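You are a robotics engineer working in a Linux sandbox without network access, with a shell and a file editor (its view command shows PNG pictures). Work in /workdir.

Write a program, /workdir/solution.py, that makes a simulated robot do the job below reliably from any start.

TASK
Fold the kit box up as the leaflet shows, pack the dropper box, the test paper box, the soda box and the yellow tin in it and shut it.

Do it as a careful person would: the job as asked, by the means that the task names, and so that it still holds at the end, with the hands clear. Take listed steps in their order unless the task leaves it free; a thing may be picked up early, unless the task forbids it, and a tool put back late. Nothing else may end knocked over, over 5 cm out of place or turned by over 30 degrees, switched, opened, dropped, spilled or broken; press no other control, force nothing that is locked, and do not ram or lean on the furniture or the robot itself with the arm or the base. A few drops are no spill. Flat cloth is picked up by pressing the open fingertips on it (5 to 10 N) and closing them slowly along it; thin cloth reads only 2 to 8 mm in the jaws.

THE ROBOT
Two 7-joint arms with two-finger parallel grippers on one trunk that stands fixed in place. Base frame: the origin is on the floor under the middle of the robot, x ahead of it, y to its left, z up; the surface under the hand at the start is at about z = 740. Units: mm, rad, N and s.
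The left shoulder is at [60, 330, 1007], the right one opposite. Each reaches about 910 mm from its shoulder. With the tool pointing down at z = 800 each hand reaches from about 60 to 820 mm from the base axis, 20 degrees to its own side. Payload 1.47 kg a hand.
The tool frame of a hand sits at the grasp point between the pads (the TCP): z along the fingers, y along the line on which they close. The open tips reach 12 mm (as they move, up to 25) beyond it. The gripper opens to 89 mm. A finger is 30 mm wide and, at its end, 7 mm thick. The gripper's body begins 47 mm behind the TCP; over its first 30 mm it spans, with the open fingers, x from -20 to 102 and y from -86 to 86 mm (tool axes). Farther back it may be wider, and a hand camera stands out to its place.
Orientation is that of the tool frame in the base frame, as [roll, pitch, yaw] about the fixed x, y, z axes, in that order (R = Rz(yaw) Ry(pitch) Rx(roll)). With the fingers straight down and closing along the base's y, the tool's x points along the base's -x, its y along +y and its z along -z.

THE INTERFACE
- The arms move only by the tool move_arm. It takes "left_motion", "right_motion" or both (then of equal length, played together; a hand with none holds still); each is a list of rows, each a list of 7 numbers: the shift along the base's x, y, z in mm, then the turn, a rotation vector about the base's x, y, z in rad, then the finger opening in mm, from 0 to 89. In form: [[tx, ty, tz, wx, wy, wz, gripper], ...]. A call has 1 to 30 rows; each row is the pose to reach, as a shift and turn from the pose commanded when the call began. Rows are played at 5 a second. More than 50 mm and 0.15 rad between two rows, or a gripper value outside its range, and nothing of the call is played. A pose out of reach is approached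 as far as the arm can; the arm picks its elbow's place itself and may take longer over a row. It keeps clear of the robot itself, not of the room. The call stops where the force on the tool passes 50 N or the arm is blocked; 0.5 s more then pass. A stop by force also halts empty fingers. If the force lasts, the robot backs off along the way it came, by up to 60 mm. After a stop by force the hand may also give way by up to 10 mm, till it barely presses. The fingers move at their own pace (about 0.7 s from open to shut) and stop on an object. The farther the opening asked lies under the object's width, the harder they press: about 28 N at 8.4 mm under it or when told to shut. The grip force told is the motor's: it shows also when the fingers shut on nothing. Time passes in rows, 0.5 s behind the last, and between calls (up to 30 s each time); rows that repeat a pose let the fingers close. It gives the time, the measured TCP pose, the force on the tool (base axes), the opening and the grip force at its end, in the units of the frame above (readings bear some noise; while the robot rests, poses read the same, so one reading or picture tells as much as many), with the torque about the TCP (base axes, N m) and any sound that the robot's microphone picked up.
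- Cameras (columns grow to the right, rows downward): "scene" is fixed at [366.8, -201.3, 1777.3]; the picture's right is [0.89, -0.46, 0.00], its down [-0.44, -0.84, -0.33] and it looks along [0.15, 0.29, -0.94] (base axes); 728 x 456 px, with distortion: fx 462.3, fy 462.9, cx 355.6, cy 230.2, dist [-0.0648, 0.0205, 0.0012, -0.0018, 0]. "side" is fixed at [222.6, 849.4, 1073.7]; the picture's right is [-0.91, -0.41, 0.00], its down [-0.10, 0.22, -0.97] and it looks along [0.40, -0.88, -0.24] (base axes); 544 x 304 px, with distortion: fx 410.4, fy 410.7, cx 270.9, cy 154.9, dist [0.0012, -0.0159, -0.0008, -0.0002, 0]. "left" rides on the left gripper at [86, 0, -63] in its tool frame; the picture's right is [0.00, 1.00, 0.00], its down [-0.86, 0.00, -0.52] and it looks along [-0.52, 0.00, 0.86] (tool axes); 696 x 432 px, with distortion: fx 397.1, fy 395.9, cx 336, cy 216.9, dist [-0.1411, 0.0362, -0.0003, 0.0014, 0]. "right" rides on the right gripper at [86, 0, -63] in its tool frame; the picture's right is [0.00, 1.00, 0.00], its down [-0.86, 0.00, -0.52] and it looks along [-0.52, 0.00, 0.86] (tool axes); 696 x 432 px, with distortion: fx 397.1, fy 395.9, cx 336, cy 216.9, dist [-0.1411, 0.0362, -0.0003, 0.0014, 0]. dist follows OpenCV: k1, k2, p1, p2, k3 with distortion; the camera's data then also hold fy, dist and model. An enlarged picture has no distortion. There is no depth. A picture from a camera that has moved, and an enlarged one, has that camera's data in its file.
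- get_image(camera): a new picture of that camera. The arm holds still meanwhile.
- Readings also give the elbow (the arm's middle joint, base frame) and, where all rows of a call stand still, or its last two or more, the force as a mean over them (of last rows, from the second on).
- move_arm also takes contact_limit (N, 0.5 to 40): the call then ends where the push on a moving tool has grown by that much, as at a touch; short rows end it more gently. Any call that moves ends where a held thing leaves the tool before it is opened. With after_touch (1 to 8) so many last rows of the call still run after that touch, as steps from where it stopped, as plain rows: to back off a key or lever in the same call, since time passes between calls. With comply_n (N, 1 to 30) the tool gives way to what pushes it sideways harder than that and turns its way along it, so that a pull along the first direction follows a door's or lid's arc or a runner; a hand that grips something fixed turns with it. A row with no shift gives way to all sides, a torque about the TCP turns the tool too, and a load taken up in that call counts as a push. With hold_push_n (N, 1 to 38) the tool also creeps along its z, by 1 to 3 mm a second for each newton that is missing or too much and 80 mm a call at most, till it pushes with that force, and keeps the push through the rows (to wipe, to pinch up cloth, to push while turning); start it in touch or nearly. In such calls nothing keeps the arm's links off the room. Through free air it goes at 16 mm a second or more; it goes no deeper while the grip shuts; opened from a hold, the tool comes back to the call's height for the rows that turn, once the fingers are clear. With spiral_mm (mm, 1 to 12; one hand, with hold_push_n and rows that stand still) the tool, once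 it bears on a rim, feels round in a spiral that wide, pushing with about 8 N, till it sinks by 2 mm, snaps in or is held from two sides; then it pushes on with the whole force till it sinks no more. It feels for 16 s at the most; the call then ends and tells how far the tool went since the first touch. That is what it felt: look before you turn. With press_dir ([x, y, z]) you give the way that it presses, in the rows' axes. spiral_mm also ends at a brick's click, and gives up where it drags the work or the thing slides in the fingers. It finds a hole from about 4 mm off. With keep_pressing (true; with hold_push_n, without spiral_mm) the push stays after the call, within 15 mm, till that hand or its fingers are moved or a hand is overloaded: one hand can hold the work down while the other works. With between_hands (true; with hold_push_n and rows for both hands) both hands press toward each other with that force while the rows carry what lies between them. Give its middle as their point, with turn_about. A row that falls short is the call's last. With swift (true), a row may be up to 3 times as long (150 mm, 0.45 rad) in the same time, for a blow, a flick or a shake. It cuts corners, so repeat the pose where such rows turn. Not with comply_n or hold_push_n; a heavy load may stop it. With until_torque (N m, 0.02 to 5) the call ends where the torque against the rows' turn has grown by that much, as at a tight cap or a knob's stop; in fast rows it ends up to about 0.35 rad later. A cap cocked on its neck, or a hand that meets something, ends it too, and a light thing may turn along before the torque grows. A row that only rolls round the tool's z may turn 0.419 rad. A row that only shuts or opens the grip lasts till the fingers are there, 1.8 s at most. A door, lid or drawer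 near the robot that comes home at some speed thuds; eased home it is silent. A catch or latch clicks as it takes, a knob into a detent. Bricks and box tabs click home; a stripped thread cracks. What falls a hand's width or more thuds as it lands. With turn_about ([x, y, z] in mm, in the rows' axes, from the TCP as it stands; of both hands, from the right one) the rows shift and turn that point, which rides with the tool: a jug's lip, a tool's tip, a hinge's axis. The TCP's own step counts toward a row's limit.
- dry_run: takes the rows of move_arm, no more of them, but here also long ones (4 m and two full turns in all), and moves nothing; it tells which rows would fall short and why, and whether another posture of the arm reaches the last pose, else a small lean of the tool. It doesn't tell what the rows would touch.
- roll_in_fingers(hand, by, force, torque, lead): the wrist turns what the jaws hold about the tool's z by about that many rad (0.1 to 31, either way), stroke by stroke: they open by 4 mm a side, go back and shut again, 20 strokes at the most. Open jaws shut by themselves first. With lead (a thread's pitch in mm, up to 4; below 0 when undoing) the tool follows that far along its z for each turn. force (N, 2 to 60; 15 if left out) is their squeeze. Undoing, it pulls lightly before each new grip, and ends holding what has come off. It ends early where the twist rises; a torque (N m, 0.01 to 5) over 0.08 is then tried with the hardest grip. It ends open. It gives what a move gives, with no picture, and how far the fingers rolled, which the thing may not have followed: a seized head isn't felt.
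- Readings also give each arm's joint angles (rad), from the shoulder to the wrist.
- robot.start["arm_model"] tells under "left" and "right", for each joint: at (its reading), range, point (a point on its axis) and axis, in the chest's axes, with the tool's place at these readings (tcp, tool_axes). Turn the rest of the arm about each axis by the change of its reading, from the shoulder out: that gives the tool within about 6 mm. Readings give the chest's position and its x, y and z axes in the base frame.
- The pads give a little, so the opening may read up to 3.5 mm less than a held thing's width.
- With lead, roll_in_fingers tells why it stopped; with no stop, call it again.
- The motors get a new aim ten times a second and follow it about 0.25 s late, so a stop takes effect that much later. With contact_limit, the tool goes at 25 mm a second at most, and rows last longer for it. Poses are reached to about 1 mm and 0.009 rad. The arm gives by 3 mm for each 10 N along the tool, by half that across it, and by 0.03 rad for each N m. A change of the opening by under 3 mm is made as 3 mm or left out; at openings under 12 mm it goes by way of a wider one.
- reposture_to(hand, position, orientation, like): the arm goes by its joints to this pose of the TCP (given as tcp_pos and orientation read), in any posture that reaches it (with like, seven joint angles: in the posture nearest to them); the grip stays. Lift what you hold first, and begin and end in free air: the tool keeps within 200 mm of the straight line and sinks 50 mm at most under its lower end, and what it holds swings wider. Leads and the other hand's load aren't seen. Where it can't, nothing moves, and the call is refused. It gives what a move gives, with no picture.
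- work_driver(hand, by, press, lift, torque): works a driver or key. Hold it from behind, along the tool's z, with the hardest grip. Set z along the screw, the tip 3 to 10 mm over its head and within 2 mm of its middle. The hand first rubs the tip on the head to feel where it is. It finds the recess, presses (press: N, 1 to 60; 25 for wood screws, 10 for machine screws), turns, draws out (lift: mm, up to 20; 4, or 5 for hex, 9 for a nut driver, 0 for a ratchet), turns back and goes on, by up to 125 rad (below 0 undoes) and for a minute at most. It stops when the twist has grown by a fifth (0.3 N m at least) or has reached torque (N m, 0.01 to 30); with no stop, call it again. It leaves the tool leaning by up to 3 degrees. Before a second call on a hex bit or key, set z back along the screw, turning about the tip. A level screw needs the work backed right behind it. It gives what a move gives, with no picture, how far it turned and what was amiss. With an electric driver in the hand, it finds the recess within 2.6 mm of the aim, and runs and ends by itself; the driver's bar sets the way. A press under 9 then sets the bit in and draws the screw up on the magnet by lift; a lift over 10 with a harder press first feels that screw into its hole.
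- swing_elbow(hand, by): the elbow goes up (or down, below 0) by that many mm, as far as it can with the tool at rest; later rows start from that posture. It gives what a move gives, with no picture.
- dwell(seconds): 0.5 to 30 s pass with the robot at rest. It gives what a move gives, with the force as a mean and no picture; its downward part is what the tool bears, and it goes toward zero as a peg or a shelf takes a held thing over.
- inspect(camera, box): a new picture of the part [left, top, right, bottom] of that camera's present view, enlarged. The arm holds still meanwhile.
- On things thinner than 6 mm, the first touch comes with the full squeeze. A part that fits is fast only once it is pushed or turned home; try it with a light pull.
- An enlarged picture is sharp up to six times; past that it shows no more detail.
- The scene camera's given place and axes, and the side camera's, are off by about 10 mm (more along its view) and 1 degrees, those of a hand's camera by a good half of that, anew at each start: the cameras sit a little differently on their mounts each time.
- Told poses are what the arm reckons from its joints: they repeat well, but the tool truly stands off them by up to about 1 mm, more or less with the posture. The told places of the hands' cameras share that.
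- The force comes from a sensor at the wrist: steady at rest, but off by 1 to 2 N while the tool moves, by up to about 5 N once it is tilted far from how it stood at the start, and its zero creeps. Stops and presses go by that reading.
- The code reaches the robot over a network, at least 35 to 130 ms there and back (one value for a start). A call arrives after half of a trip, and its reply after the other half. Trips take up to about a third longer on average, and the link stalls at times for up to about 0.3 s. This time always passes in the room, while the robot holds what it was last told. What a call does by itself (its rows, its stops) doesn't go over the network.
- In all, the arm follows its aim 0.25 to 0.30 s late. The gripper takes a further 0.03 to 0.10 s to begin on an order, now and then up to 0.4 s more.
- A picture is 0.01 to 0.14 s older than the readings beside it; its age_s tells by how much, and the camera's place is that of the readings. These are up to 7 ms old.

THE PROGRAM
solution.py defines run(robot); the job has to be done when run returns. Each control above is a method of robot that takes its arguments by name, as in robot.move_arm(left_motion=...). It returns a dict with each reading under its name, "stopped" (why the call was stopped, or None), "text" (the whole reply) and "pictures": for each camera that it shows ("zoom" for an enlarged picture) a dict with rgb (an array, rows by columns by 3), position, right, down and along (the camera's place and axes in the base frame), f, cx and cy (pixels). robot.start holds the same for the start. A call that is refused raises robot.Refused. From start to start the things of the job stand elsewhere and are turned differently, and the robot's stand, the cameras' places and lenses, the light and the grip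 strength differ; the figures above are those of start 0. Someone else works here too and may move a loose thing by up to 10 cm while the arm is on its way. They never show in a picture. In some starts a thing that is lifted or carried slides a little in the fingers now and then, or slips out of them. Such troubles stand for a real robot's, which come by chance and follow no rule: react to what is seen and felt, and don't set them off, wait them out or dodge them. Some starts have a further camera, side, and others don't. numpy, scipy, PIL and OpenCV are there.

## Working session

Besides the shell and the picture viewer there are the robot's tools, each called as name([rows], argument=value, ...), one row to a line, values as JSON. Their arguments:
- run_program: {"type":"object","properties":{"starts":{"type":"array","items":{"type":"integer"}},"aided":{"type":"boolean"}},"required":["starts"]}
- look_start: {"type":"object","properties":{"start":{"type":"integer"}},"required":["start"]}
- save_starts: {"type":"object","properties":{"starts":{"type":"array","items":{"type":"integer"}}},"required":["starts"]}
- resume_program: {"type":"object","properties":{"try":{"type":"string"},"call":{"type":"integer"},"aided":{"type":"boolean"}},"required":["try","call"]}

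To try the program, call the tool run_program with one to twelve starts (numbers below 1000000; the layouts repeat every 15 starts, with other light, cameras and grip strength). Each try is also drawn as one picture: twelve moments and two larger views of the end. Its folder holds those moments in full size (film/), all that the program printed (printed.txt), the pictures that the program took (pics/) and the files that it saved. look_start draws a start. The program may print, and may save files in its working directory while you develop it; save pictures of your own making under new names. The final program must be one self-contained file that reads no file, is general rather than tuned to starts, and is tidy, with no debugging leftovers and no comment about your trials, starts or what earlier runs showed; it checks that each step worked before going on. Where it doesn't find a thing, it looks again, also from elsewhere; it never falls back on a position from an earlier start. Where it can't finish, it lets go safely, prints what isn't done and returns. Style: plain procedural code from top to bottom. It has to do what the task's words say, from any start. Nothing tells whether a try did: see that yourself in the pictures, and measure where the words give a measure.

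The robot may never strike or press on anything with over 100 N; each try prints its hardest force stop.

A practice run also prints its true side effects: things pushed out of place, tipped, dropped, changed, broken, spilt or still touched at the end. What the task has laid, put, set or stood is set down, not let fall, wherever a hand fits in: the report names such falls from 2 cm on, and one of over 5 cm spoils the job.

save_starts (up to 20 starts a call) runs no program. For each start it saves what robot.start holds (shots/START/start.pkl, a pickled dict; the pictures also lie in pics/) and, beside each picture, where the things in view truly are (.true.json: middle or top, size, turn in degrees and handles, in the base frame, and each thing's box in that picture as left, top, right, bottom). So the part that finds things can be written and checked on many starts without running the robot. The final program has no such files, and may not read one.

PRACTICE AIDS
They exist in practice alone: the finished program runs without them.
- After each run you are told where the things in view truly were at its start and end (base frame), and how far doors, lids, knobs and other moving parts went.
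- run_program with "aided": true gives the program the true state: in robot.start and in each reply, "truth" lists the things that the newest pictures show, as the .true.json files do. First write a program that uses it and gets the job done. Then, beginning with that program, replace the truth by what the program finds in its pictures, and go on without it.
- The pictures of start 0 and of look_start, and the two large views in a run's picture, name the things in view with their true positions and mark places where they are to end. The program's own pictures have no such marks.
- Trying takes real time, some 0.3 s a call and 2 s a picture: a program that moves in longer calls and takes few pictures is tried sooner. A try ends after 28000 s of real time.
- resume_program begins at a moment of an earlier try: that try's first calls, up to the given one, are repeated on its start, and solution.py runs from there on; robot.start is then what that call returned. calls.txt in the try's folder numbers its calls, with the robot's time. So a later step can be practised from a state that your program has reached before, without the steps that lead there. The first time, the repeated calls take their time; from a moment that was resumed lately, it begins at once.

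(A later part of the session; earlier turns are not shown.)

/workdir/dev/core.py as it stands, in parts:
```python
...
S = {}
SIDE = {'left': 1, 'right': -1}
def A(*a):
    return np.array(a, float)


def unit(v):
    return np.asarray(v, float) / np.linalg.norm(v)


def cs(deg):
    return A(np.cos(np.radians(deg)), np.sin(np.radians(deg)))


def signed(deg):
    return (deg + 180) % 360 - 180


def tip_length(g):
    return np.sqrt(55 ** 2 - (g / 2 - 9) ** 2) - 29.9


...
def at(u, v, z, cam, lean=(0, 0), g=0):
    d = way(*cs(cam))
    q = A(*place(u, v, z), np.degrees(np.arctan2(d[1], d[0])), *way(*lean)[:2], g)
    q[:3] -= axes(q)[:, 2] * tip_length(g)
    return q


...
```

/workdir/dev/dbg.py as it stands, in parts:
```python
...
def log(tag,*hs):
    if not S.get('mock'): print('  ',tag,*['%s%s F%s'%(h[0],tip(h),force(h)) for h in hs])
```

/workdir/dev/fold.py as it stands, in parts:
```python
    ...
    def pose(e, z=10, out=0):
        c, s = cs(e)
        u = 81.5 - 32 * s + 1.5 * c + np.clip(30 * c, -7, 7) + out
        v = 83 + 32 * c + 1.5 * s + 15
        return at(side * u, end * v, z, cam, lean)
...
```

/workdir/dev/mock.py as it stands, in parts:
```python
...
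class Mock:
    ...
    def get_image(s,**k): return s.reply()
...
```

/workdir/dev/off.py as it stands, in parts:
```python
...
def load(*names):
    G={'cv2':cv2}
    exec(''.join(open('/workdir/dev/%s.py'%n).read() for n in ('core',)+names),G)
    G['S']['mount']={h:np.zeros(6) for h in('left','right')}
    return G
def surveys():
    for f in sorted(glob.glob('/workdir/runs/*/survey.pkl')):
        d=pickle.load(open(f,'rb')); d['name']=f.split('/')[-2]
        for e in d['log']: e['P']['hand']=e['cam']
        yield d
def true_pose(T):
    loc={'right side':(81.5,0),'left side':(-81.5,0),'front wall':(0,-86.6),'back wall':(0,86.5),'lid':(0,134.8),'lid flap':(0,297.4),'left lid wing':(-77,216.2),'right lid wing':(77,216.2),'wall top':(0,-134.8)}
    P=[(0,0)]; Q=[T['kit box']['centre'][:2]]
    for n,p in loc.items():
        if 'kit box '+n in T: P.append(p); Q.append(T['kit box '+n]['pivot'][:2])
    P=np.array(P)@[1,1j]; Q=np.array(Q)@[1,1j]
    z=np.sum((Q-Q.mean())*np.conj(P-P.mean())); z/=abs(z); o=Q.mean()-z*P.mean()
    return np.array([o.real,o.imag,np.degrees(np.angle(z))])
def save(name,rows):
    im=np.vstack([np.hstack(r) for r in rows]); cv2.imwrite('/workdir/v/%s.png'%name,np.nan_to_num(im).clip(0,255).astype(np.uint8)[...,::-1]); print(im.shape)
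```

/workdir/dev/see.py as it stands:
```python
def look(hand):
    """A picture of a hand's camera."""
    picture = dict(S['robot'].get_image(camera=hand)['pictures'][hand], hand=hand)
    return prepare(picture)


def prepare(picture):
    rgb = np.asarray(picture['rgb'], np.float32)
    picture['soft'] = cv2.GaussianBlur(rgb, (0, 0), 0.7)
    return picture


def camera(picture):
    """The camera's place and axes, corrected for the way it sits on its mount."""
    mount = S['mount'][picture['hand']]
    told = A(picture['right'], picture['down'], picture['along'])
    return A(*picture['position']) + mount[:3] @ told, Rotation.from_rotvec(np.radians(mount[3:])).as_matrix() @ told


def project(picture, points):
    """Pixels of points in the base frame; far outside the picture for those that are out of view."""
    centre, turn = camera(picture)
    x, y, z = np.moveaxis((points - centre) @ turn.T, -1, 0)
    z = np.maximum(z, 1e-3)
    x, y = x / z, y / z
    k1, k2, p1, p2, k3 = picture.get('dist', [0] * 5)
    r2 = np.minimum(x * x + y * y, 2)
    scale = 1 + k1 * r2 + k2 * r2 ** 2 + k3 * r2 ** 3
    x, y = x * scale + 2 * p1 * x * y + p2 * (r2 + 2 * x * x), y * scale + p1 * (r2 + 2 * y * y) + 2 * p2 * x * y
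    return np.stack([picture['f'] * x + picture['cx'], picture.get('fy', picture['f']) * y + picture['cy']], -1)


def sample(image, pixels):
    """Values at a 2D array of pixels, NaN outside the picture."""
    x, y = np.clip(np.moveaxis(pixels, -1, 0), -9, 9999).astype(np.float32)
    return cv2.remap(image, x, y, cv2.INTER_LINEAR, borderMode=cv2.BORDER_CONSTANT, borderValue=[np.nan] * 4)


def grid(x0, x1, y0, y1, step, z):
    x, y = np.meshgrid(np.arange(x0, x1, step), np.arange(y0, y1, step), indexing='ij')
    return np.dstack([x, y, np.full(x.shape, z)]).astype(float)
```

View /workdir/v/out.png

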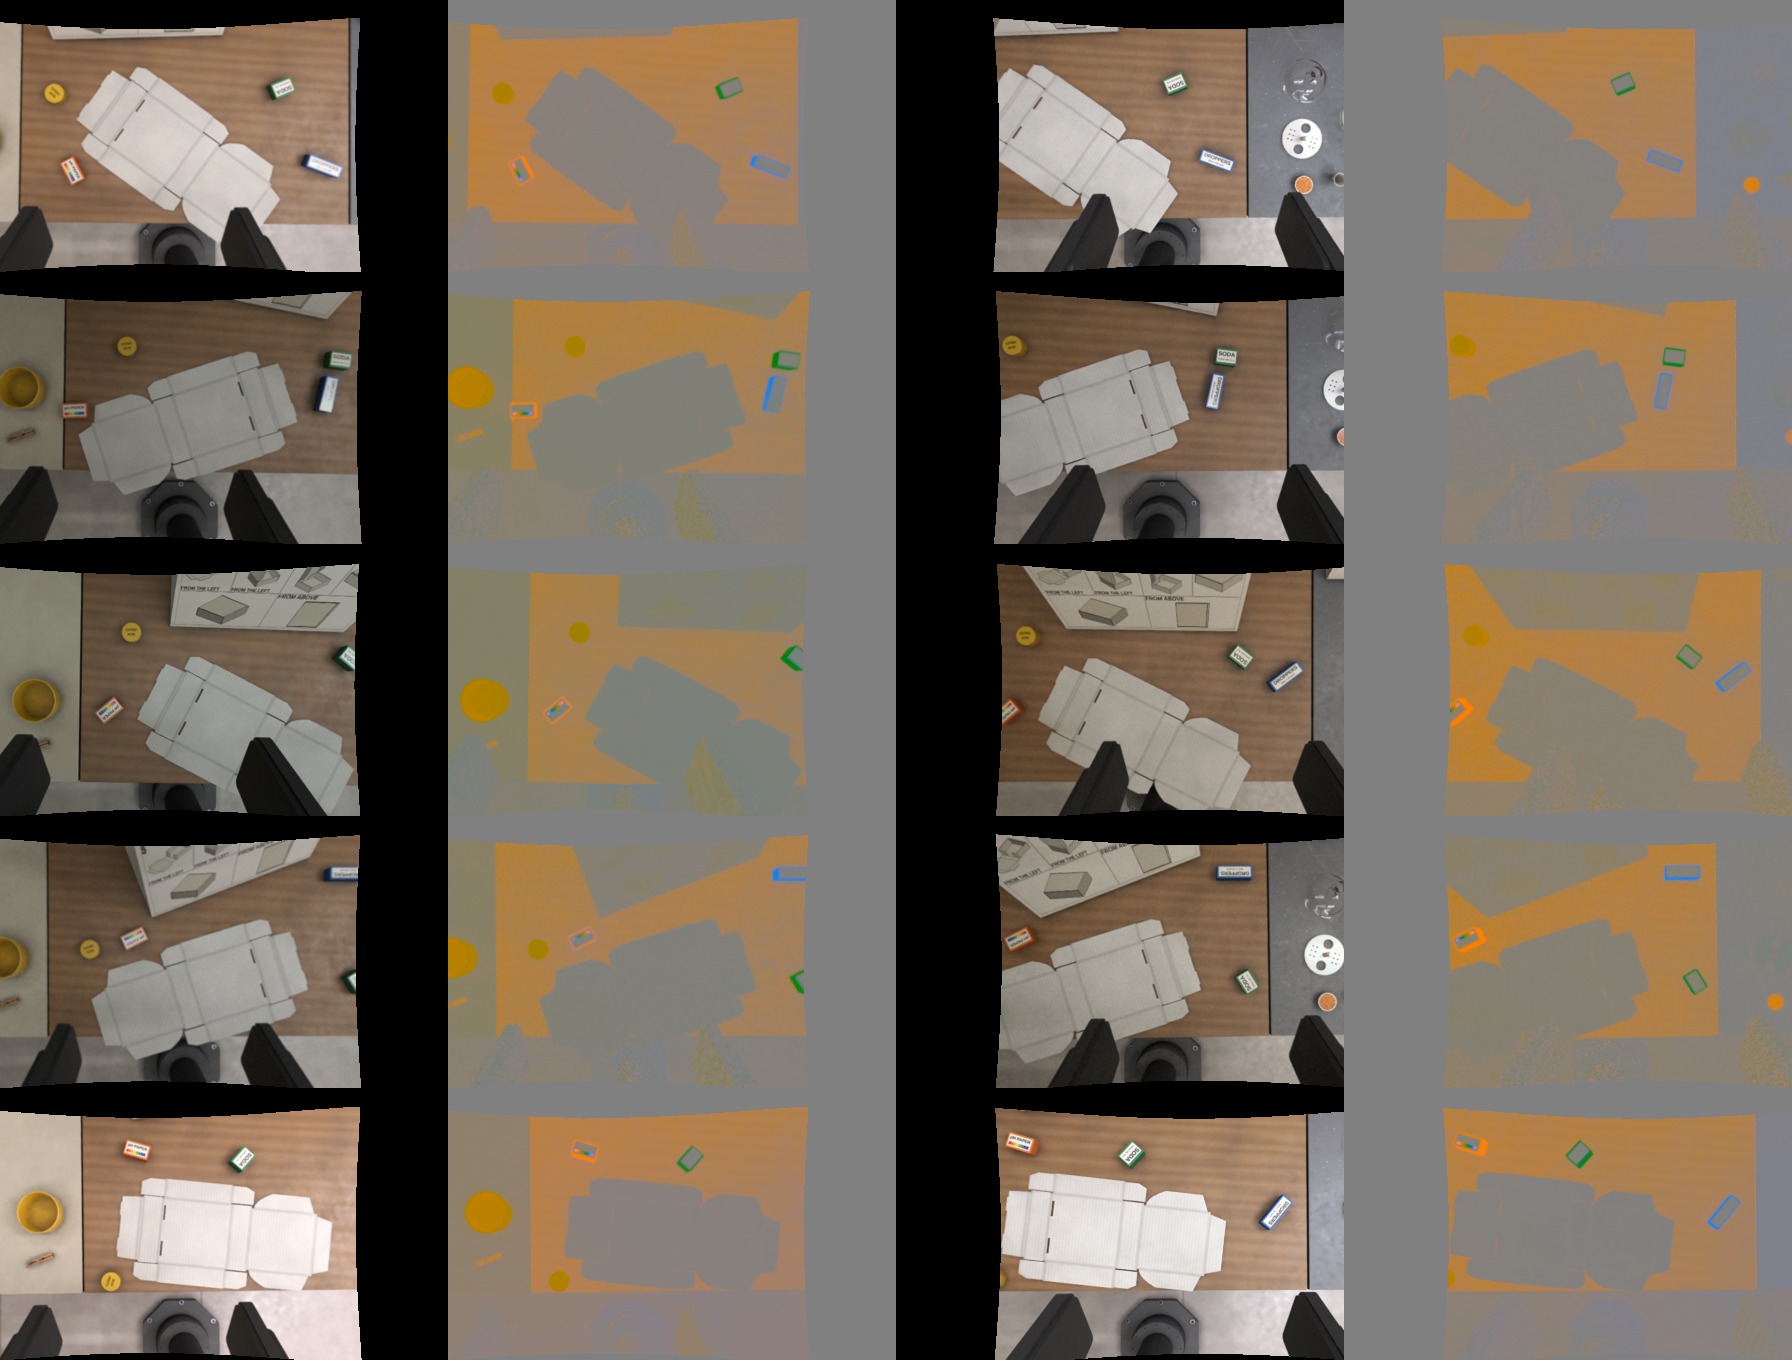

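```bash
cd /workdir && cat > dev/blank.py <<'E'


def blank_panels():
    """Each panel of the flat blank: its parent, a point of its hinge, its way out from there and its outline."""
    both = lambda half: half + [(-u, v) for u, v in half[::-1]]
    panels = {
        'floor': (None, (0, 0), (0, 0), both([(81.5, -86.6), (81.5, 86.5)])),
        'front wall': ('floor', (0, -86.6), (0, -1), both([(82.3, -134.8), (82.3, -86.6)])),
        'wall top': ('front wall', (0, -134.8), (0, -1), both([(78, -141.7), (78, -134.8)])),
        'inner wall': ('wall top', (0, -141.7), (0, -1), both([(62, -186.5), (74.5, -186.5), (78, -141.7)])),
        'back wall': ('floor', (0, 86.5), (0, 1), both([(81, 86.5), (81, 134.8)])),
        'lid': ('back wall', (0, 134.8), (0, 1), both([(77, 134.8), (77, 297.4)])),
        'flap': ('lid', (0, 297.4), (0, 1), both([(70.6, 297.4), (59.5, 333.5)]))}
    for s in (1, -1):
        for name, parent, hinge, d, outline in (
                ('side', 'floor', (81.5, 0), (1, 0), [(81.5, -83), (128, -83), (128, 83), (81.5, 83)]),
                ('front ear', ('side', s), (105, -83), (0, -1), [(84, -142), (115.5, -142), (126, -123), (126, -83), (84, -83)]),
                ('back ear', ('side', s), (105, 83), (0, 1), [(84.3, 83), (126.3, 83), (126.3, 117), (116, 136), (84.3, 136)]),
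                ('wing', 'lid', (77, 216), (1, 0), [(77, 139), (84, 141), (91, 145.5), (101, 156), (108, 168),
                                                    (115.7, 183), (115.7, 272), (77, 287.5)])):
            panels[name, s] = (parent, A(*hinge) * (s, 1), A(*d) * (s, 1), (A(*outline) * (s, 1))[::s])
    return {name: (parent, A(*hinge, 1.5), A(*d, 0), A(*outline)) for name, (parent, hinge, d, outline) in panels.items()}


PANELS = blank_panels()


def within(outline, points):
    """Which points lie in a convex outline that runs anticlockwise."""
    along = np.roll(outline, -1, 0) - outline
    rel = points[..., None, :2] - outline
    return (along[:, 0] * rel[..., 1] - along[:, 1] * rel[..., 0] >= 0).all(-1)


def on_blank(points):
    return np.any([within(panel[3], points) for panel in PANELS.values()], 0)


def rim(outline, spacing=4.):
    """Points along an outline and the outward normals there."""
    points, normals = [], []
    for a, b in zip(outline, np.roll(outline, -1, 0)):
        n = max(int(np.linalg.norm(b - a) / spacing), 1)
        points += [a + (b - a) * (k + 0.5) / n for k in range(n)]
        normals += [unit([b[1] - a[1], a[0] - b[0]])] * n
    return A(*points), A(*normals)


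def free_rim(name):
    points, normals = rim(PANELS[name][3])
    free = ~np.any([on_blank(points + normals * d) for d in (1, 4, 8)], 0)
    return points[free], normals[free]


RIMS = {name: free_rim(name) for name in PANELS}


def lifted(points, z):
    return np.concatenate([points, np.full(points.shape[:-1] + (1,), z)], -1)


def chroma(rgb):
    """How warm and how green each pixel is, whatever its brightness."""
    r, g, b = np.moveaxis(np.log(rgb + 4), -1, 0)
    return r - b, g - (r + b) / 2


def wood_map(pictures):
    """The table from above: -1 for wood, 1 for anything else, 0 where nothing is seen."""
    total = 0
    for picture in pictures:
        rgb = sample(picture['soft'], project(picture, grid(*AREA, CELL, TABLE + 2)))
        seen = np.nan_to_num(rgb[..., 0]) > 0.4 * np.median(picture['soft'][..., 0])
        total = total + np.where(seen, np.clip((0.3 - chroma(rgb)[0]) / 0.1, -1, 1), 0)
    return np.clip(total, -1, 1).astype(np.float32)


def rough_blank(chart):
    """The pose at which the blank's outline best parts wood from card."""
    points, normals = (np.vstack(a) for a in zip(*RIMS.values()))
    half = int(380 / CELL)
    padded = np.pad(chart, half)
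    best = (0,)
    for yaw in range(0, 360, 3):
        c, s = cs(yaw)
        kernel = np.zeros((2 * half + 1,) * 2, np.float32)
        for d in (-10, -5, 5, 10):
            np.add.at(kernel, tuple(np.rint((points + normals * d) @ A((c, s), (-s, c)) / CELL + half).astype(int).T), -np.sign(d))
        score = cv2.matchTemplate(padded, kernel, cv2.TM_CCORR) / (4 * len(points))
        i, j = np.unravel_index(score.argmax(), score.shape)
        best = max(best, (score[i, j], AREA[0] + i * CELL, AREA[2] + j * CELL, yaw))
    return best[0], A(*best[1:])


def in_base(points, pose):
    c, s = cs(pose[2])
    return points @ A((c, s, 0), (-s, c, 0), (0, 0, 1)) + A(pose[0], pose[1], TABLE)


def find_edges(picture, points, normals, pose, reach):
    """Where the picture turns from card to table near each point of the rim."""
    steps = np.linspace(-reach - 1, reach + 1, 41)
    pixels = project(picture, in_base(points[:, None] + normals[:, None] * steps[:, None], pose))
    blue = sample(picture['soft'], pixels)[..., 2]
    ok = np.isfinite(blue).all(1)
    blue = np.nan_to_num(blue, nan=1) + 1
    fall = (blue[:, :-2] - blue[:, 2:]) * np.exp(-0.5 * (steps[1:-1] / reach) ** 2)
    k = np.clip(fall.argmax(1), 1, 37)
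    row = np.arange(len(k))
    ok &= (fall.argmax(1) == k) & (blue[row, np.maximum(k - 7, 0)] > 1.25 * blue[row, np.minimum(k + 9, 40)])
    weight = np.maximum(blue[:, :-2] - blue[:, 2:] - 0.5 * fall.max(1, keepdims=True), 0) * (abs(np.arange(39) - k[:, None]) <= 6) + 1e-9
    found = (weight[..., None] * pixels[:, 1:-1]).sum(1) / weight.sum(1)[:, None]
    tangent = project(picture, in_base(points + np.cross(normals, (0, 0, 1)), pose)) - pixels[:, 20]
    across = tangent[:, ::-1] * (1, -1) / (np.linalg.norm(tangent, axis=1)[:, None] + 1e-9)
    across *= np.sign(((pixels[:, 21] - pixels[:, 20]) * across).sum(1))[:, None]
    return points[ok], found[ok], across[ok]


def fit_blank(pictures, pose, names, reaches, calibrate=False):
    """Fits the rims of flat panels to the pictures; returns the pose and the share of edges that agree."""
    points, normals = (np.vstack([RIMS[name][k] for name in names]) for k in (0, 1))
    points, normals = lifted(points, 3.), lifted(normals, 0.)
    spread = np.r_[50, 50, 20, np.full(len(pictures), 0.3), np.tile([4, 4, 4, 0.5, 0.5, 0.5], 2 * calibrate)]
    prior = np.r_[pose, np.zeros(len(spread) - 3)]
    x = prior.copy()

    def misses(x):
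        if calibrate:
            S['mount'] = {'left': x[-12:-6], 'right': x[-6:]}
        return np.concatenate([((project(picture, in_base(p, x)) - found) * across).sum(1) + grow
                               for picture, (p, found, across), grow in zip(pictures, edges, x[3:])])
    for reach in reaches:
        edges = [find_edges(picture, points, normals, x, reach) for picture in pictures]
        for _ in range(4):
            miss = misses(x)
            slope = np.column_stack([(misses(x + 0.01 * e) - miss) / 0.01 for e in np.eye(len(x))])
            weight = 0.5 / (1 + (miss / (0.3 + 0.12 * reach)) ** 2)
            normal = slope.T @ (slope * weight[:, None]) + np.diag(spread ** -2.)
            x = x - np.linalg.solve(normal, slope.T @ (weight * miss) + (x - prior) / spread ** 2)
        miss = misses(x)
    S['dbg'] = x, edges, miss, np.sqrt(np.diag(np.linalg.inv(normal)))
    return x[:3], np.sum(abs(miss) < 1.2)
E
sed -i "s/^SIDE = .*/&\nTABLE = 740.\nAREA, CELL = (240, 960, -620, 620), 4./" dev/core.py
cat > dev/t2.py <<'E'
from off import *
G=load('see','blank'); globals().update(G)
for d in surveys():
    L={}
    for e in d['log']: L.setdefault(e['tag'],[]).append(prepare(e['P']))
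    tp=true_pose(d['T']); S['mount']={h:np.zeros(6) for h in SIDE}
    t=time.time(); sc,p0=rough_blank(wood_map(L['c'])); err=lambda p:np.r_[p[:2]-tp[:2],signed(p[2]-tp[2])]
    print(d['name'],round(sc,2),err(p0),round(time.time()-t,1))
    for tags in (['c','b'],['c','b','start'],list(L)):
        S['mount']={h:np.zeros(6) for h in SIDE}
        t=time.time(); pics=sum((L[k] for k in tags),[]); p,n=fit_blank(pics,p0,list(PANELS),(14,9,5,3,2.5),True); x,ed,miss,sd=S['dbg']
        print('  ',err(p),n,len(miss),'mad %.2f'%np.median(abs(miss)),x[-12:-6],x[-6:],round(time.time()-t,1))
    print('    sd',sd[:3],sd[-6:],'grow',x[3:9])
E
cd dev && python t2.py
```

```text
030_start6 0.56 [-3.17  5.62 -0.6 ] 0.4
   [-1.25 -1.57  0.19] 1146 1180 mad 0.16 [ 3.57 -3.47  8.22 -0.48 -0.5   0.72] [-1.54  0.32 -0.74  0.1  -0.34 -0.16] 0.3
   [-1.34 -1.82  0.1 ] 1382 1432 mad 0.16 [ 3.07 -3.59  8.25 -0.47 -0.56  0.64] [-0.19  0.56 -1.06  0.07 -0.24 -0.2 ] 0.5
   [-2.34 -1.36  0.25] 1415 1519 mad 0.18 [ 3.11 -5.25  5.56 -0.22 -0.43  0.76] [ 0.34 -0.57 -1.65  0.22 -0.2  -0.07] 0.9
    sd [0.13 0.15 0.04] [0.56 0.6  0.35 0.07 0.06 0.04] grow [0.27 0.47 0.61 0.77 0.45 0.52]
031_start12 0.55 [ 4.01  1.16 -0.64] 0.5
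   [ 0.91 -1.15 -0.1 ] 1191 1223 mad 0.15 [ 4.12  1.47  8.35 -0.24  0.27  0.59] [ 0.95  2.64  9.61 -0.12 -0.41 -0.3 ] 0.4
   [-0.06 -0.31 -0.15] 1492 1537 mad 0.19 [ 3.56  0.39  7.05 -0.06  0.31  0.53] [ 3.29  2.94  8.97 -0.09 -0.24 -0.28] 0.5
   [-0.37 -0.01 -0.19] 1455 1629 mad 0.27 [ 4.24 -2.73  5.29  0.32  0.4   0.56] [ 6.33  0.04  8.37  0.22  0.05 -0.19] 1.0
    sd [0.13 0.12 0.04] [0.73 0.58 0.63 0.07 0.08 0.04] grow [0.66 0.   0.54 0.75 0.53 0.78]
031_start2 0.51 [ 4.18 -9.47 -0.27] 0.4
   [ 1.09 -1.33  0.01] 1128 1176 mad 0.17 [ 2.35  6.32 18.93 -0.03 -0.32  1.02] [-7.21 -0.14  5.33  0.34  0.07 -0.13] 0.3
   [ 0.58 -2.31  0.22] 1524 1618 mad 0.19 [ 0.25  6.79 18.62 -0.02 -0.52  1.18] [-6.42 -1.61  5.06  0.44  0.09  0.09] 0.5
   [ 0.3  -2.45  0.34] 1553 1713 mad 0.21 [-0.52  3.87 18.82  0.33 -0.56  1.25] [-8.32 -1.87  4.69  0.49 -0.11  0.11] 0.9
    sd [0.12 0.14 0.03] [0.5  0.37 0.3  0.05 0.05 0.03] grow [0.37 0.61 0.54 0.42 0.4  0.34]
031_start3 0.57 [-1.95 -2.59  1.07] 0.3
   [ 0.89  1.35 -0.29] 1116 1154 mad 0.21 [-7.02 -3.45  2.82 -0.26  0.14 -0.48] [-5.15 -0.17  9.42 -0.3  -0.45 -1.09] 0.3
   [-0.21  2.34 -0.17] 1551 1652 mad 0.22 [-8.45 -6.81  1.11  0.18  0.12 -0.4 ] [-4.48  0.14  7.   -0.33 -0.44 -0.93] 0.5
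   [-0.34  3.28 -0.28] 1566 1748 mad 0.24 [-5.08 -6.67  0.71  0.17  0.47 -0.39] [-3.99 -0.99  6.88 -0.2  -0.37 -1.01] 1.0
    sd [0.11 0.13 0.03] [0.73 0.7  0.49 0.08 0.07 0.03] grow [0.54 0.6  0.37 0.69 0.47 0.68]
031_start4 0.53 [-9.81  2.28  0.38] 0.4
   [-0.17 -1.88 -0.06] 1348 1386 mad 0.19 [ 1.48 -5.83  5.28 -0.76 -0.18 -0.89] [ 2.43  1.84 20.43 -0.58 -0.61 -0.23] 0.3
   [-1.01 -2.02 -0.02] 1840 1929 mad 0.21 [ 1.12 -6.99  2.85 -0.56 -0.08 -0.9 ] [ 3.86  0.71 19.44 -0.41 -0.55 -0.15] 0.5
   [-0.98 -2.02 -0.03] 1850 1949 mad 0.21 [ 1.25 -6.88  2.78 -0.58 -0.07 -0.91] [ 3.87  0.65 19.45 -0.4  -0.54 -0.16] 0.9
    sd [0.09 0.11 0.03] [0.44 0.56 0.34 0.07 0.05 0.03] grow [0.14 0.27 0.55 0.56 0.66 0.47]
```

```bash
cd /workdir/dev && cat > t3.py <<'E'
from off import *
from scipy.optimize import least_squares
G=load('see','blank'); globals().update(G)
res=[]
for d in surveys():
    tp=true_pose(d['T']); print(d['name'])
    es=[e for e in d['log'] if e['tag'] in('c','b','start')]
    S['mount']={h:np.zeros(6) for h in SIDE}
    pics=[prepare(e['P']) for e in es]; p,n=fit_blank(pics,tp,list(PANELS),(14,9,5,3,2.5),True); x,ed,miss,sd=S['dbg']; M={h:S['mount'][h].copy() for h in SIDE}
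    for e,P,(pt,fo,ac) in sorted(zip(es,pics,ed),key=lambda a:a[0]['cam']):
        if len(pt)<120: continue
        def f(y):
            S['mount'][P['hand']]=y[:6]; return ((project(P,in_base(pt,tp))-fo)*ac).sum(1)+y[6]
        r=least_squares(f,np.r_[M[P['hand']],0.5],loss='cauchy',f_scale=0.4); res.append((pt,r.fun))
        if d['name'][-1] in '24': print('  ',e['cam'],e['tag'],len(pt),'h%.0f'%(P['position'][2]-740),r.x,'mad %.2f'%np.median(abs(r.fun)),P['f'],P['cx'],P['cy'],P['age_s'])
pt=np.vstack([r[0] for r in res]); m=np.concatenate([r[1] for r in res])
for name,(p,n) in RIMS.items():
    if len(p)==0: continue
    out=[]
    for nn in np.unique(n.round(2),axis=0):
        q=p[(abs(n-nn)<0.02).all(1)]; k=(np.linalg.norm(pt[:,None,:2]-q[None],axis=2)<0.01).any(1)
        if k.sum()>20: out.append('(%.1f,%.1f)%+.2f'%(*nn,np.median(m[k])))
    print(name,*out)
E
python t3.py
```

```text
030_start6
031_start12
   left start 357 h405 [ 2.23 -0.26  6.8   0.    0.19  0.62  0.37] mad 0.12 397.1 336.0 216.9 0.05
   left c 338 h520 [5.42 0.1  6.54 0.   0.48 0.7  0.4 ] mad 0.11 397.1 336.0 216.9 0.044
   left b 226 h380 [ 3.97  0.24  6.07 -0.08  0.36  0.7   0.49] mad 0.11 397.1 336.0 216.9 0.031
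   right c 266 h520 [ 1.49  3.58 11.97 -0.2  -0.17 -0.15  0.21] mad 0.11 397.1 336.0 216.9 0.017
   right b 353 h380 [ 1.51  2.93 11.57 -0.01 -0.44 -0.17  0.14] mad 0.14 397.1 336.0 216.9 0.041
031_start2
   left start 186 h345 [-0.63  4.96 17.2   0.17 -0.64  0.86  0.48] mad 0.14 397.1 336.0 216.9 0.032
   left c 257 h520 [ 1.56  4.67 18.96  0.21 -0.27  0.92  0.33] mad 0.11 397.1 336.0 216.9 0.033
   left b 262 h380 [ 0.85  4.48 19.59  0.1  -0.33  0.95  0.01] mad 0.12 397.1 336.0 216.9 0.036
   right start 284 h377 [-3.97 -1.83  5.14  0.33  0.04 -0.14  0.51] mad 0.11 397.1 336.0 216.9 0.038
   right c 294 h520 [-9.38 -1.57  6.77  0.57  0.11 -0.09  0.39] mad 0.12 397.1 336.0 216.9 0.032
   right b 339 h380 [-7.44 -0.43  6.2   0.51 -0.1  -0.19  0.47] mad 0.12 397.1 336.0 216.9 0.044
031_start3
031_start4
   left start 274 h368 [ 1.86 -8.84  3.96 -0.27 -0.08 -0.86  0.37] mad 0.12 397.1 336.0 216.9 0.098
   left c 336 h520 [ 2.02 -7.78  4.8  -0.57  0.01 -0.85  0.26] mad 0.13 397.1 336.0 216.9 0.102
   left b 281 h380 [ 3.16 -9.72  4.47 -0.42  0.02 -0.89  0.13] mad 0.15 397.1 336.0 216.9 0.101
   right start 317 h337 [ 6.36  1.78 19.45 -0.43 -0.53 -0.15  0.37] mad 0.13 397.1 336.0 216.9 0.123
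   right c 370 h520 [-0.53  0.94 20.07 -0.56 -0.69 -0.14  0.35] mad 0.16 397.1 336.0 216.9 0.116
   right b 358 h380 [ 2.53  2.39 20.86 -0.4  -0.58 -0.11  0.41] mad 0.13 397.1 336.0 216.9 0.109
front wall (0.0,-1.0)+0.22
inner wall (-1.0,-0.1)+0.06 (0.0,-1.0)+0.08 (1.0,-0.1)+0.09
lid (-1.0,0.0)+0.19 (0.0,1.0)+1.97 (1.0,0.0)+0.30
flap (-1.0,0.3)-0.06 (0.0,1.0)+0.04 (1.0,0.3)-0.07
('side', 1) (1.0,0.0)+0.01
('front ear', 1) (0.0,-1.0)-0.19 (0.9,-0.5)-0.18 (1.0,0.0)-0.04
('back ear', 1) (0.0,1.0)-0.10 (0.9,0.5)-0.02 (1.0,0.0)+0.13
('wing', 1) (0.3,-1.0)+0.05 (0.4,0.9)-0.04 (0.5,-0.8)-0.02 (0.7,-0.7)-0.07 (0.9,-0.5)-0.00 (0.9,-0.5)-0.13 (1.0,0.0)+0.00
('side', -1) (-1.0,0.0)+0.01
('front ear', -1) (-1.0,0.0)-0.05 (-0.9,-0.5)-0.21 (0.0,-1.0)-0.18
('back ear', -1) (-1.0,0.0)+0.10 (-0.9,0.5)-0.04 (0.0,1.0)-0.13
('wing', -1) (-1.0,0.0)+0.02 (-0.9,-0.5)-0.08 (-0.9,-0.5)+0.04 (-0.7,-0.7)-0.06 (-0.5,-0.8)-0.00 (-0.4,0.9)-0.06 (-0.3,-1.0)+0.07
```

```bash
cd /workdir/dev && cat > t4.py <<'E'
from off import *
G=load('see','blank'); globals().update(G)
rows=[]
for d in list(surveys())[::2]:
    tp=true_pose(d['T'])
    es=[e for e in d['log'] if e['tag'] in('c','b','start')]
    S['mount']={h:np.zeros(6) for h in SIDE}
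    pics=[prepare(e['P']) for e in es]; p,n=fit_blank(pics,tp,list(PANELS),(14,9,5,3,2.5),True)
    row=[]
    for e in d['log'][-2:]:
        P=e['P']; R=Rotation.from_euler('xyz',e['ori']).as_matrix(); g=e['g']; t=tip_length(g)
        print(g,t,R.T@(A(*P['position'])-e['pos']),R.T@A(*P['along']))
        im=(255*(P['rgb']/255.)**0.55).astype(np.uint8); im=cv2.resize(im,None,fx=3,fy=3,interpolation=cv2.INTER_CUBIC)
        for s in(1,-1):
            X=A((15,s*(g/2+7),t-30),(15,s*(g/2+7),t),(15,s*g/2,t),(-15,s*g/2,t),(-15,s*g/2,t-30))
            X=np.vstack([np.linspace(a,b,12) for a,b in zip(X,X[1:])])
            for u in project(P,X@R.T+e['pos']): cv2.circle(im,tuple(np.rint(u*3+1).astype(int).tolist()),1,(255,0,0),-1)
        row.append(np.hstack([im[800:,200:650],im[800:,1400:1850]]))
    rows.append(row)
save('out',rows)
E
python t4.py
```

```text
88.8 12.193229859444145 [ 86.13  -0.21 -62.73] [-0.52  0.    0.86]
88.8 12.193229859444145 [ 86.21   0.05 -62.89] [-0.52 -0.    0.86]
88.8 12.193229859444145 [ 86.3    0.11 -63.1 ] [-0.52 -0.    0.86]
88.8 12.193229859444145 [ 86.41   0.09 -63.47] [-0.52 -0.    0.86]
88.9 12.151129592437826 [ 85.93  -0.3  -62.83] [-0.52 -0.    0.86]
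88.9 12.151129592437826 [ 85.73   0.14 -63.48] [-0.52  0.    0.86]
(1488, 1800, 3)
```

View /workdir/v/out.png

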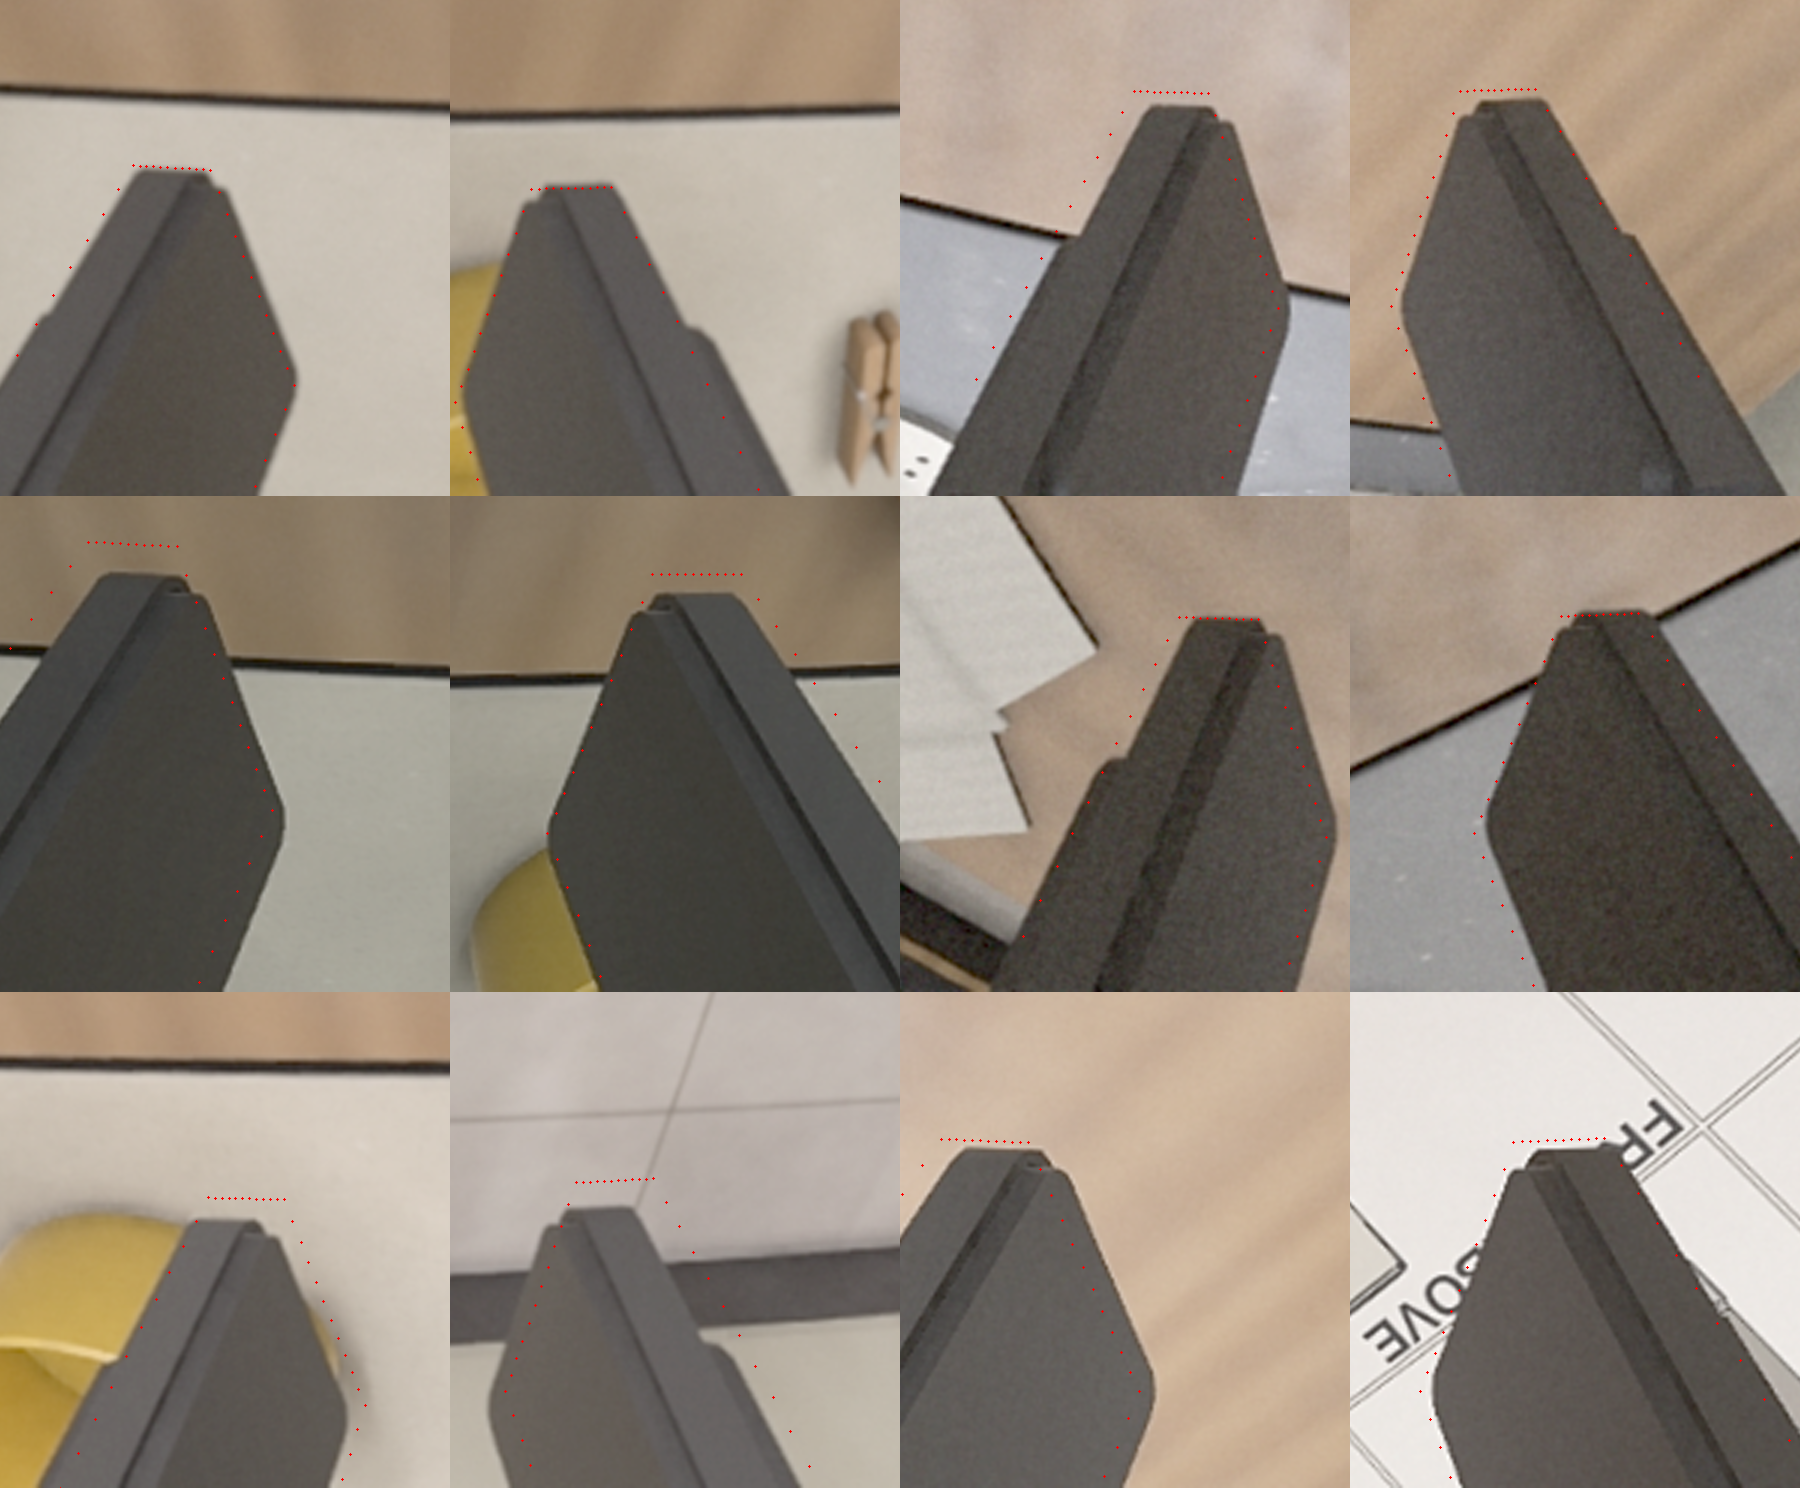

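```bash
cd /workdir/dev && python - <<'E'
s=open('see.py').read()
s=s.replace('''    picture = dict(S['robot'].get_image(camera=hand)['pictures'][hand], hand=hand)
    return prepare(picture)
''','''    picture = S['robot'].get_image(camera=hand)['pictures'][hand]
    return prepare(dict(picture, hand=hand, g=S['reply'][hand + '_gripper_width']))
''')
s=s.replace('''def camera(picture):''','''def camera(picture, sway=0):''').replace("mount = S['mount'][picture['hand']]\n","mount = S['mount'][picture['hand']] + sway\n")
s=s.replace("def project(picture, points):","def project(picture, points, sway=0):").replace("centre, turn = camera(picture)\n    x, y, z","centre, turn = camera(picture, sway)\n    x, y, z")
open('see.py','w').write(s)
s=open('blank.py').read()
s=s[:s.index('def find_edges')]+'''def find_edges(picture, points, normals, tangents, reach):
    """Where the picture turns from light to dark along each normal: which were found, their pixels, their ways."""
    steps = np.linspace(-reach - 1, reach + 1, 41)
    pixels = project(picture, points[:, None] + normals[:, None] * steps[:, None])
    light = sample(picture['soft'], pixels)[..., 1:].mean(-1)
    ok = np.isfinite(light).all(1)
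    light = np.nan_to_num(light) + 1
    fall = light[:, :-2] - light[:, 2:]
    k = (fall * np.exp(-0.5 * (steps[1:-1] / reach) ** 2)).argmax(1)
    row = np.arange(len(k))
    ok &= (k > 0) & (k < 38) & (light[row, np.maximum(k - 7, 0)] > 1.25 * light[row, np.minimum(k + 9, 40)])
    weight = np.maximum(fall - 0.5 * fall[row, k, None], 0) * (abs(np.arange(39) - k[:, None]) <= 6) + 1e-9
    found = (weight[..., None] * pixels[:, 1:-1]).sum(1) / weight.sum(1)[:, None]
    along = project(picture, points + tangents) - pixels[:, 20]
    across = along[:, ::-1] * (1, -1) / (np.linalg.norm(along, axis=1)[:, None] + 1e-9)
    across *= np.sign(((pixels[:, 21] - pixels[:, 20]) * across).sum(1))[:, None]
    return ok, found[ok], across[ok]


FINGER = [15, 0, 0, -15, 7]


def finger_edges(picture):
    """The outlines of the open fingers in the base frame: points, normals into the fingers, tangents."""
    a, b, c, d, e = FINGER
    rows = []
    for s in (1, -1):
        for start, end, n, normal in (((a, 3, 0), (a, 5.5, 0), 5, (-1, 0, 0)), ((11, b, c), (-10, b, c), 8, (0, 1, 0)),
                                      ((d, b, -5), (d, b, -20), 8, (0, 1, 0)), ((a, e, -2), (a, e, -10), 5, (0, -1, 0))):
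            for p in np.linspace(start, end, n):
                rows.append(A(p + (0, picture['g'] / 2, tip_length(picture['g'])), normal, unit(A(*end) - start)) * (1, s, 1))
    points, normals, tangents = np.moveaxis(A(*rows), 1, 0)
    c, s = cs(31.1)
    turn = A((0, -c, -s), (1, 0, 0), (0, -s, c)) @ A(picture['right'], picture['down'], picture['along'])
    return (points - (86, 0, -63)) @ turn + picture['position'], normals @ turn, tangents @ turn


def settle(misses, x, prior, spread, scale):
    """Least squares that heeds a prior and plays down strays."""
    for _ in range(3):
        miss = misses(x)
        slope = np.column_stack([(misses(x + 0.01 * e) - miss) / 0.01 for e in np.eye(len(x))])
        weight = 1 / (1 + (miss / scale) ** 2)
        normal = slope.T @ (slope * weight[:, None]) + np.diag(spread ** -2.)
        x = x - np.linalg.solve(normal, slope.T @ (weight * miss) + (x - prior) / spread ** 2)
    S['sd'] = np.sqrt(np.diag(np.linalg.inv(normal)))
    return x, misses(x)


def blank_edges(picture, names, pose, reach):
    points, normals = (np.vstack([RIMS[name][k] for name in names]) for k in (0, 1))
    points = lifted(points, 3.)
    normals = in_base(lifted(normals, 0.), pose) - in_base(np.zeros(3), pose)
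    ok, found, across = find_edges(picture, in_base(points, pose), normals, np.cross(normals, (0, 0, 1)), reach)
    return points[ok], found, across


def calibrate(pictures, pose):
    """Fits the blank's pose and the way the hand cameras sit to the blank's rim and to the fingers."""
    spread = np.r_[50, 50, 20, np.tile([5, 5, 12, 0.6, 0.6, 0.6], 2), np.tile([0.2, 0.15, 0.15, 0.1], len(pictures))]
    x = prior = np.r_[pose, np.zeros(12), np.tile([0.4, 0, 0, 0], len(pictures))]

    def misses(x):
        S['mount'] = {'left': x[3:9], 'right': x[9:15]}
        out = []
        for picture, (points, found, across), own in zip(pictures, rims, x[15:].reshape(-1, 4)):
            out.append(((project(picture, in_base(points, x), np.r_[0, 0, 0, own[1:]]) - found) * across).sum(1) + own[0])
        return np.concatenate(out + [((project(picture, points) - found) * across).sum(1) for picture, points, found, across in tips])
    for reach, finger_reach in ((16, 0), (9, 0), (5, 4), (4, 2), (3, 1)):
        rims, tips = [blank_edges(picture, PANELS, x, reach) for picture in pictures], []
        for picture in pictures * (finger_reach > 0):
            points, normals, tangents = finger_edges(picture)
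            ok, found, across = find_edges(picture, points, normals, tangents, finger_reach)
            tips.append((picture, points[ok], found, across))
        x, miss = settle(misses, x, prior, spread, 0.3 + 0.15 * reach + 0.5 * finger_reach)
    S['dbg'] = x, rims, tips, miss
    return x[:3], np.mean(abs(miss) < 1.2)
'''
open('blank.py','w').write(s)
s=open('off.py').read().replace("e['P']['hand']=e['cam']","e['P']['hand']=e['cam']; e['P']['g']=e['g']")
open('off.py','w').write(s)
E
cat > t5.py <<'E'
from off import *
from scipy.optimize import least_squares
G=load('see','blank'); globals().update(G)
v=[]
D=list(surveys())
for d in D:
    for e in d['log']:
        P=e['P']; R=Rotation.from_euler('xyz',e['ori']).as_matrix(); v.append(np.r_[R.T@(A(*P['position'])-e['pos']),np.degrees(np.arctan2(-(R.T@A(*P['along']))[0],(R.T@A(*P['along']))[2]))])
print(np.mean(v,0),np.std(v,0))
data=[]
for d in D:
    tp=true_pose(d['T']); S['mount']={h:np.zeros(6) for h in SIDE}
    pics=[prepare(e['P']) for e in d['log'] if e['tag'] in('c','b','start')]
    t=time.time(); p,q=calibrate(pics,tp+A(5,-5,1)); x,rims,tips,miss=S['dbg']
    print(d['name'],np.r_[p[:2]-tp[:2],signed(p[2]-tp[2])],round(q,2),x[3:9],x[9:15],round(time.time()-t,1))
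    oks=[find_edges(P,*finger_edges(P),1)[0] for P in pics]
    data.append((tp,pics,x,rims,tips,oks))
def f(y):
    FINGER[:]=y[:5]; out=[]; k=5
    for tp,pics,x,rims,tips,oks in data:
        n=len(x); z=y[k:k+n]; k+=n; S['mount']={'left':z[3:9],'right':z[9:15]}
        own=z[15:].reshape(-1,4); out+=[(z[:3]-tp)/[0.5,0.5,0.1],((own-[.4,0,0,0])/[.2,.15,.15,.1]).ravel()]
        for P,(pt,fo,ac),o,(ok,ff,fa) in zip(pics,rims,own,E):
            pass
    return out
# alternate: finger constants from the mean of per-start solutions
sol=[]
for tp,pics,x,rims,tips,oks in data:
    FINGER[:]=[15,0,0,-15,7]; S['mount']={'left':x[3:9],'right':x[9:15]}
    fe=[find_edges(P,*finger_edges(P),1.5) for P in pics]
    def m(y):
        FINGER[:]=y[-5:]; S['mount']={'left':y[3:9],'right':y[9:15]}; out=[]
        for P,(pt,fo,ac),o,(ok,ff,fa) in zip(pics,rims,y[15:-5].reshape(-1,4),fe):
            out+=[((project(P,in_base(pt,y),np.r_[0,0,0,o[1:]])-fo)*ac).sum(1)+o[0],((project(P,finger_edges(P)[0][ok])-ff)*fa).sum(1)]
        return np.concatenate(out)
    pr=np.r_[tp,np.zeros(12),np.tile([.4,0,0,0],len(pics)),15,0,0,-15,7]; sp=np.r_[.5,.5,.1,np.tile([5,5,12,.6,.6,.6],2),np.tile([.2,.15,.15,.1],len(pics)),2,2,.5,2,2]
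    y=np.r_[x,15,0,0,-15,7]; y[2]=tp[2]+signed(y[2]-tp[2])
    for _ in range(2): y,ms=settle(m,y,pr,sp,0.7)
    print(y[-5:],S['sd'][-5:]); sol.append(y[-5:])
print(np.mean(sol,0))
E
python t5.py
```

```text
[ 86.16  -0.02 -62.93  31.13] [0.23 0.22 0.26 0.06]
030_start6 [-2.16 -2.48  0.09] 0.97 [ 4.81 -5.28  5.78  0.04 -0.15  0.53] [-1.73 -0.97 -2.12  0.32 -0.36 -0.26] 1.6
031_start12 [-0.3  -0.42 -0.  ] 0.97 [ 3.75 -0.74  4.69  0.3   0.33  0.69] [ 1.38  2.33  8.    0.07 -0.46 -0.18] 1.0
031_start2 [-0.33 -0.82  0.01] 0.93 [ 0.26  3.98 16.66  0.4  -0.41  0.89] [-7.53 -1.86  3.74  0.7   0.03 -0.2 ] 1.1
031_start3 [-0.48  1.02 -0.06] 0.95 [-7.78 -7.46  0.17  0.38 -0.05 -0.18] [-4.4  -2.2   7.49  0.05 -0.44 -0.8 ] 1.0
031_start4 [-1.42 -2.06  0.07] 0.96 [ 2.95 -9.65  2.92 -0.07  0.14 -0.81] [ 2.9  -0.02 18.19 -0.14 -0.51 -0.1 ] 1.0
[ 14.59  -1.05   0.06 -14.2    6.36] [0.49 0.29 0.41 0.78 0.21]
[ 14.95  -1.21   0.31 -13.97   6.08] [0.53 0.32 0.43 0.82 0.23]
[ 15.09  -1.23   0.53 -14.05   5.92] [0.5  0.28 0.35 0.74 0.22]
[ 14.45  -0.72   0.68 -15.1    6.24] [0.48 0.27 0.35 0.74 0.21]
[ 15.14  -1.01   0.68 -14.38   6.01] [0.49 0.31 0.39 0.8  0.22]
[ 14.84  -1.05   0.45 -14.34   6.12]
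```

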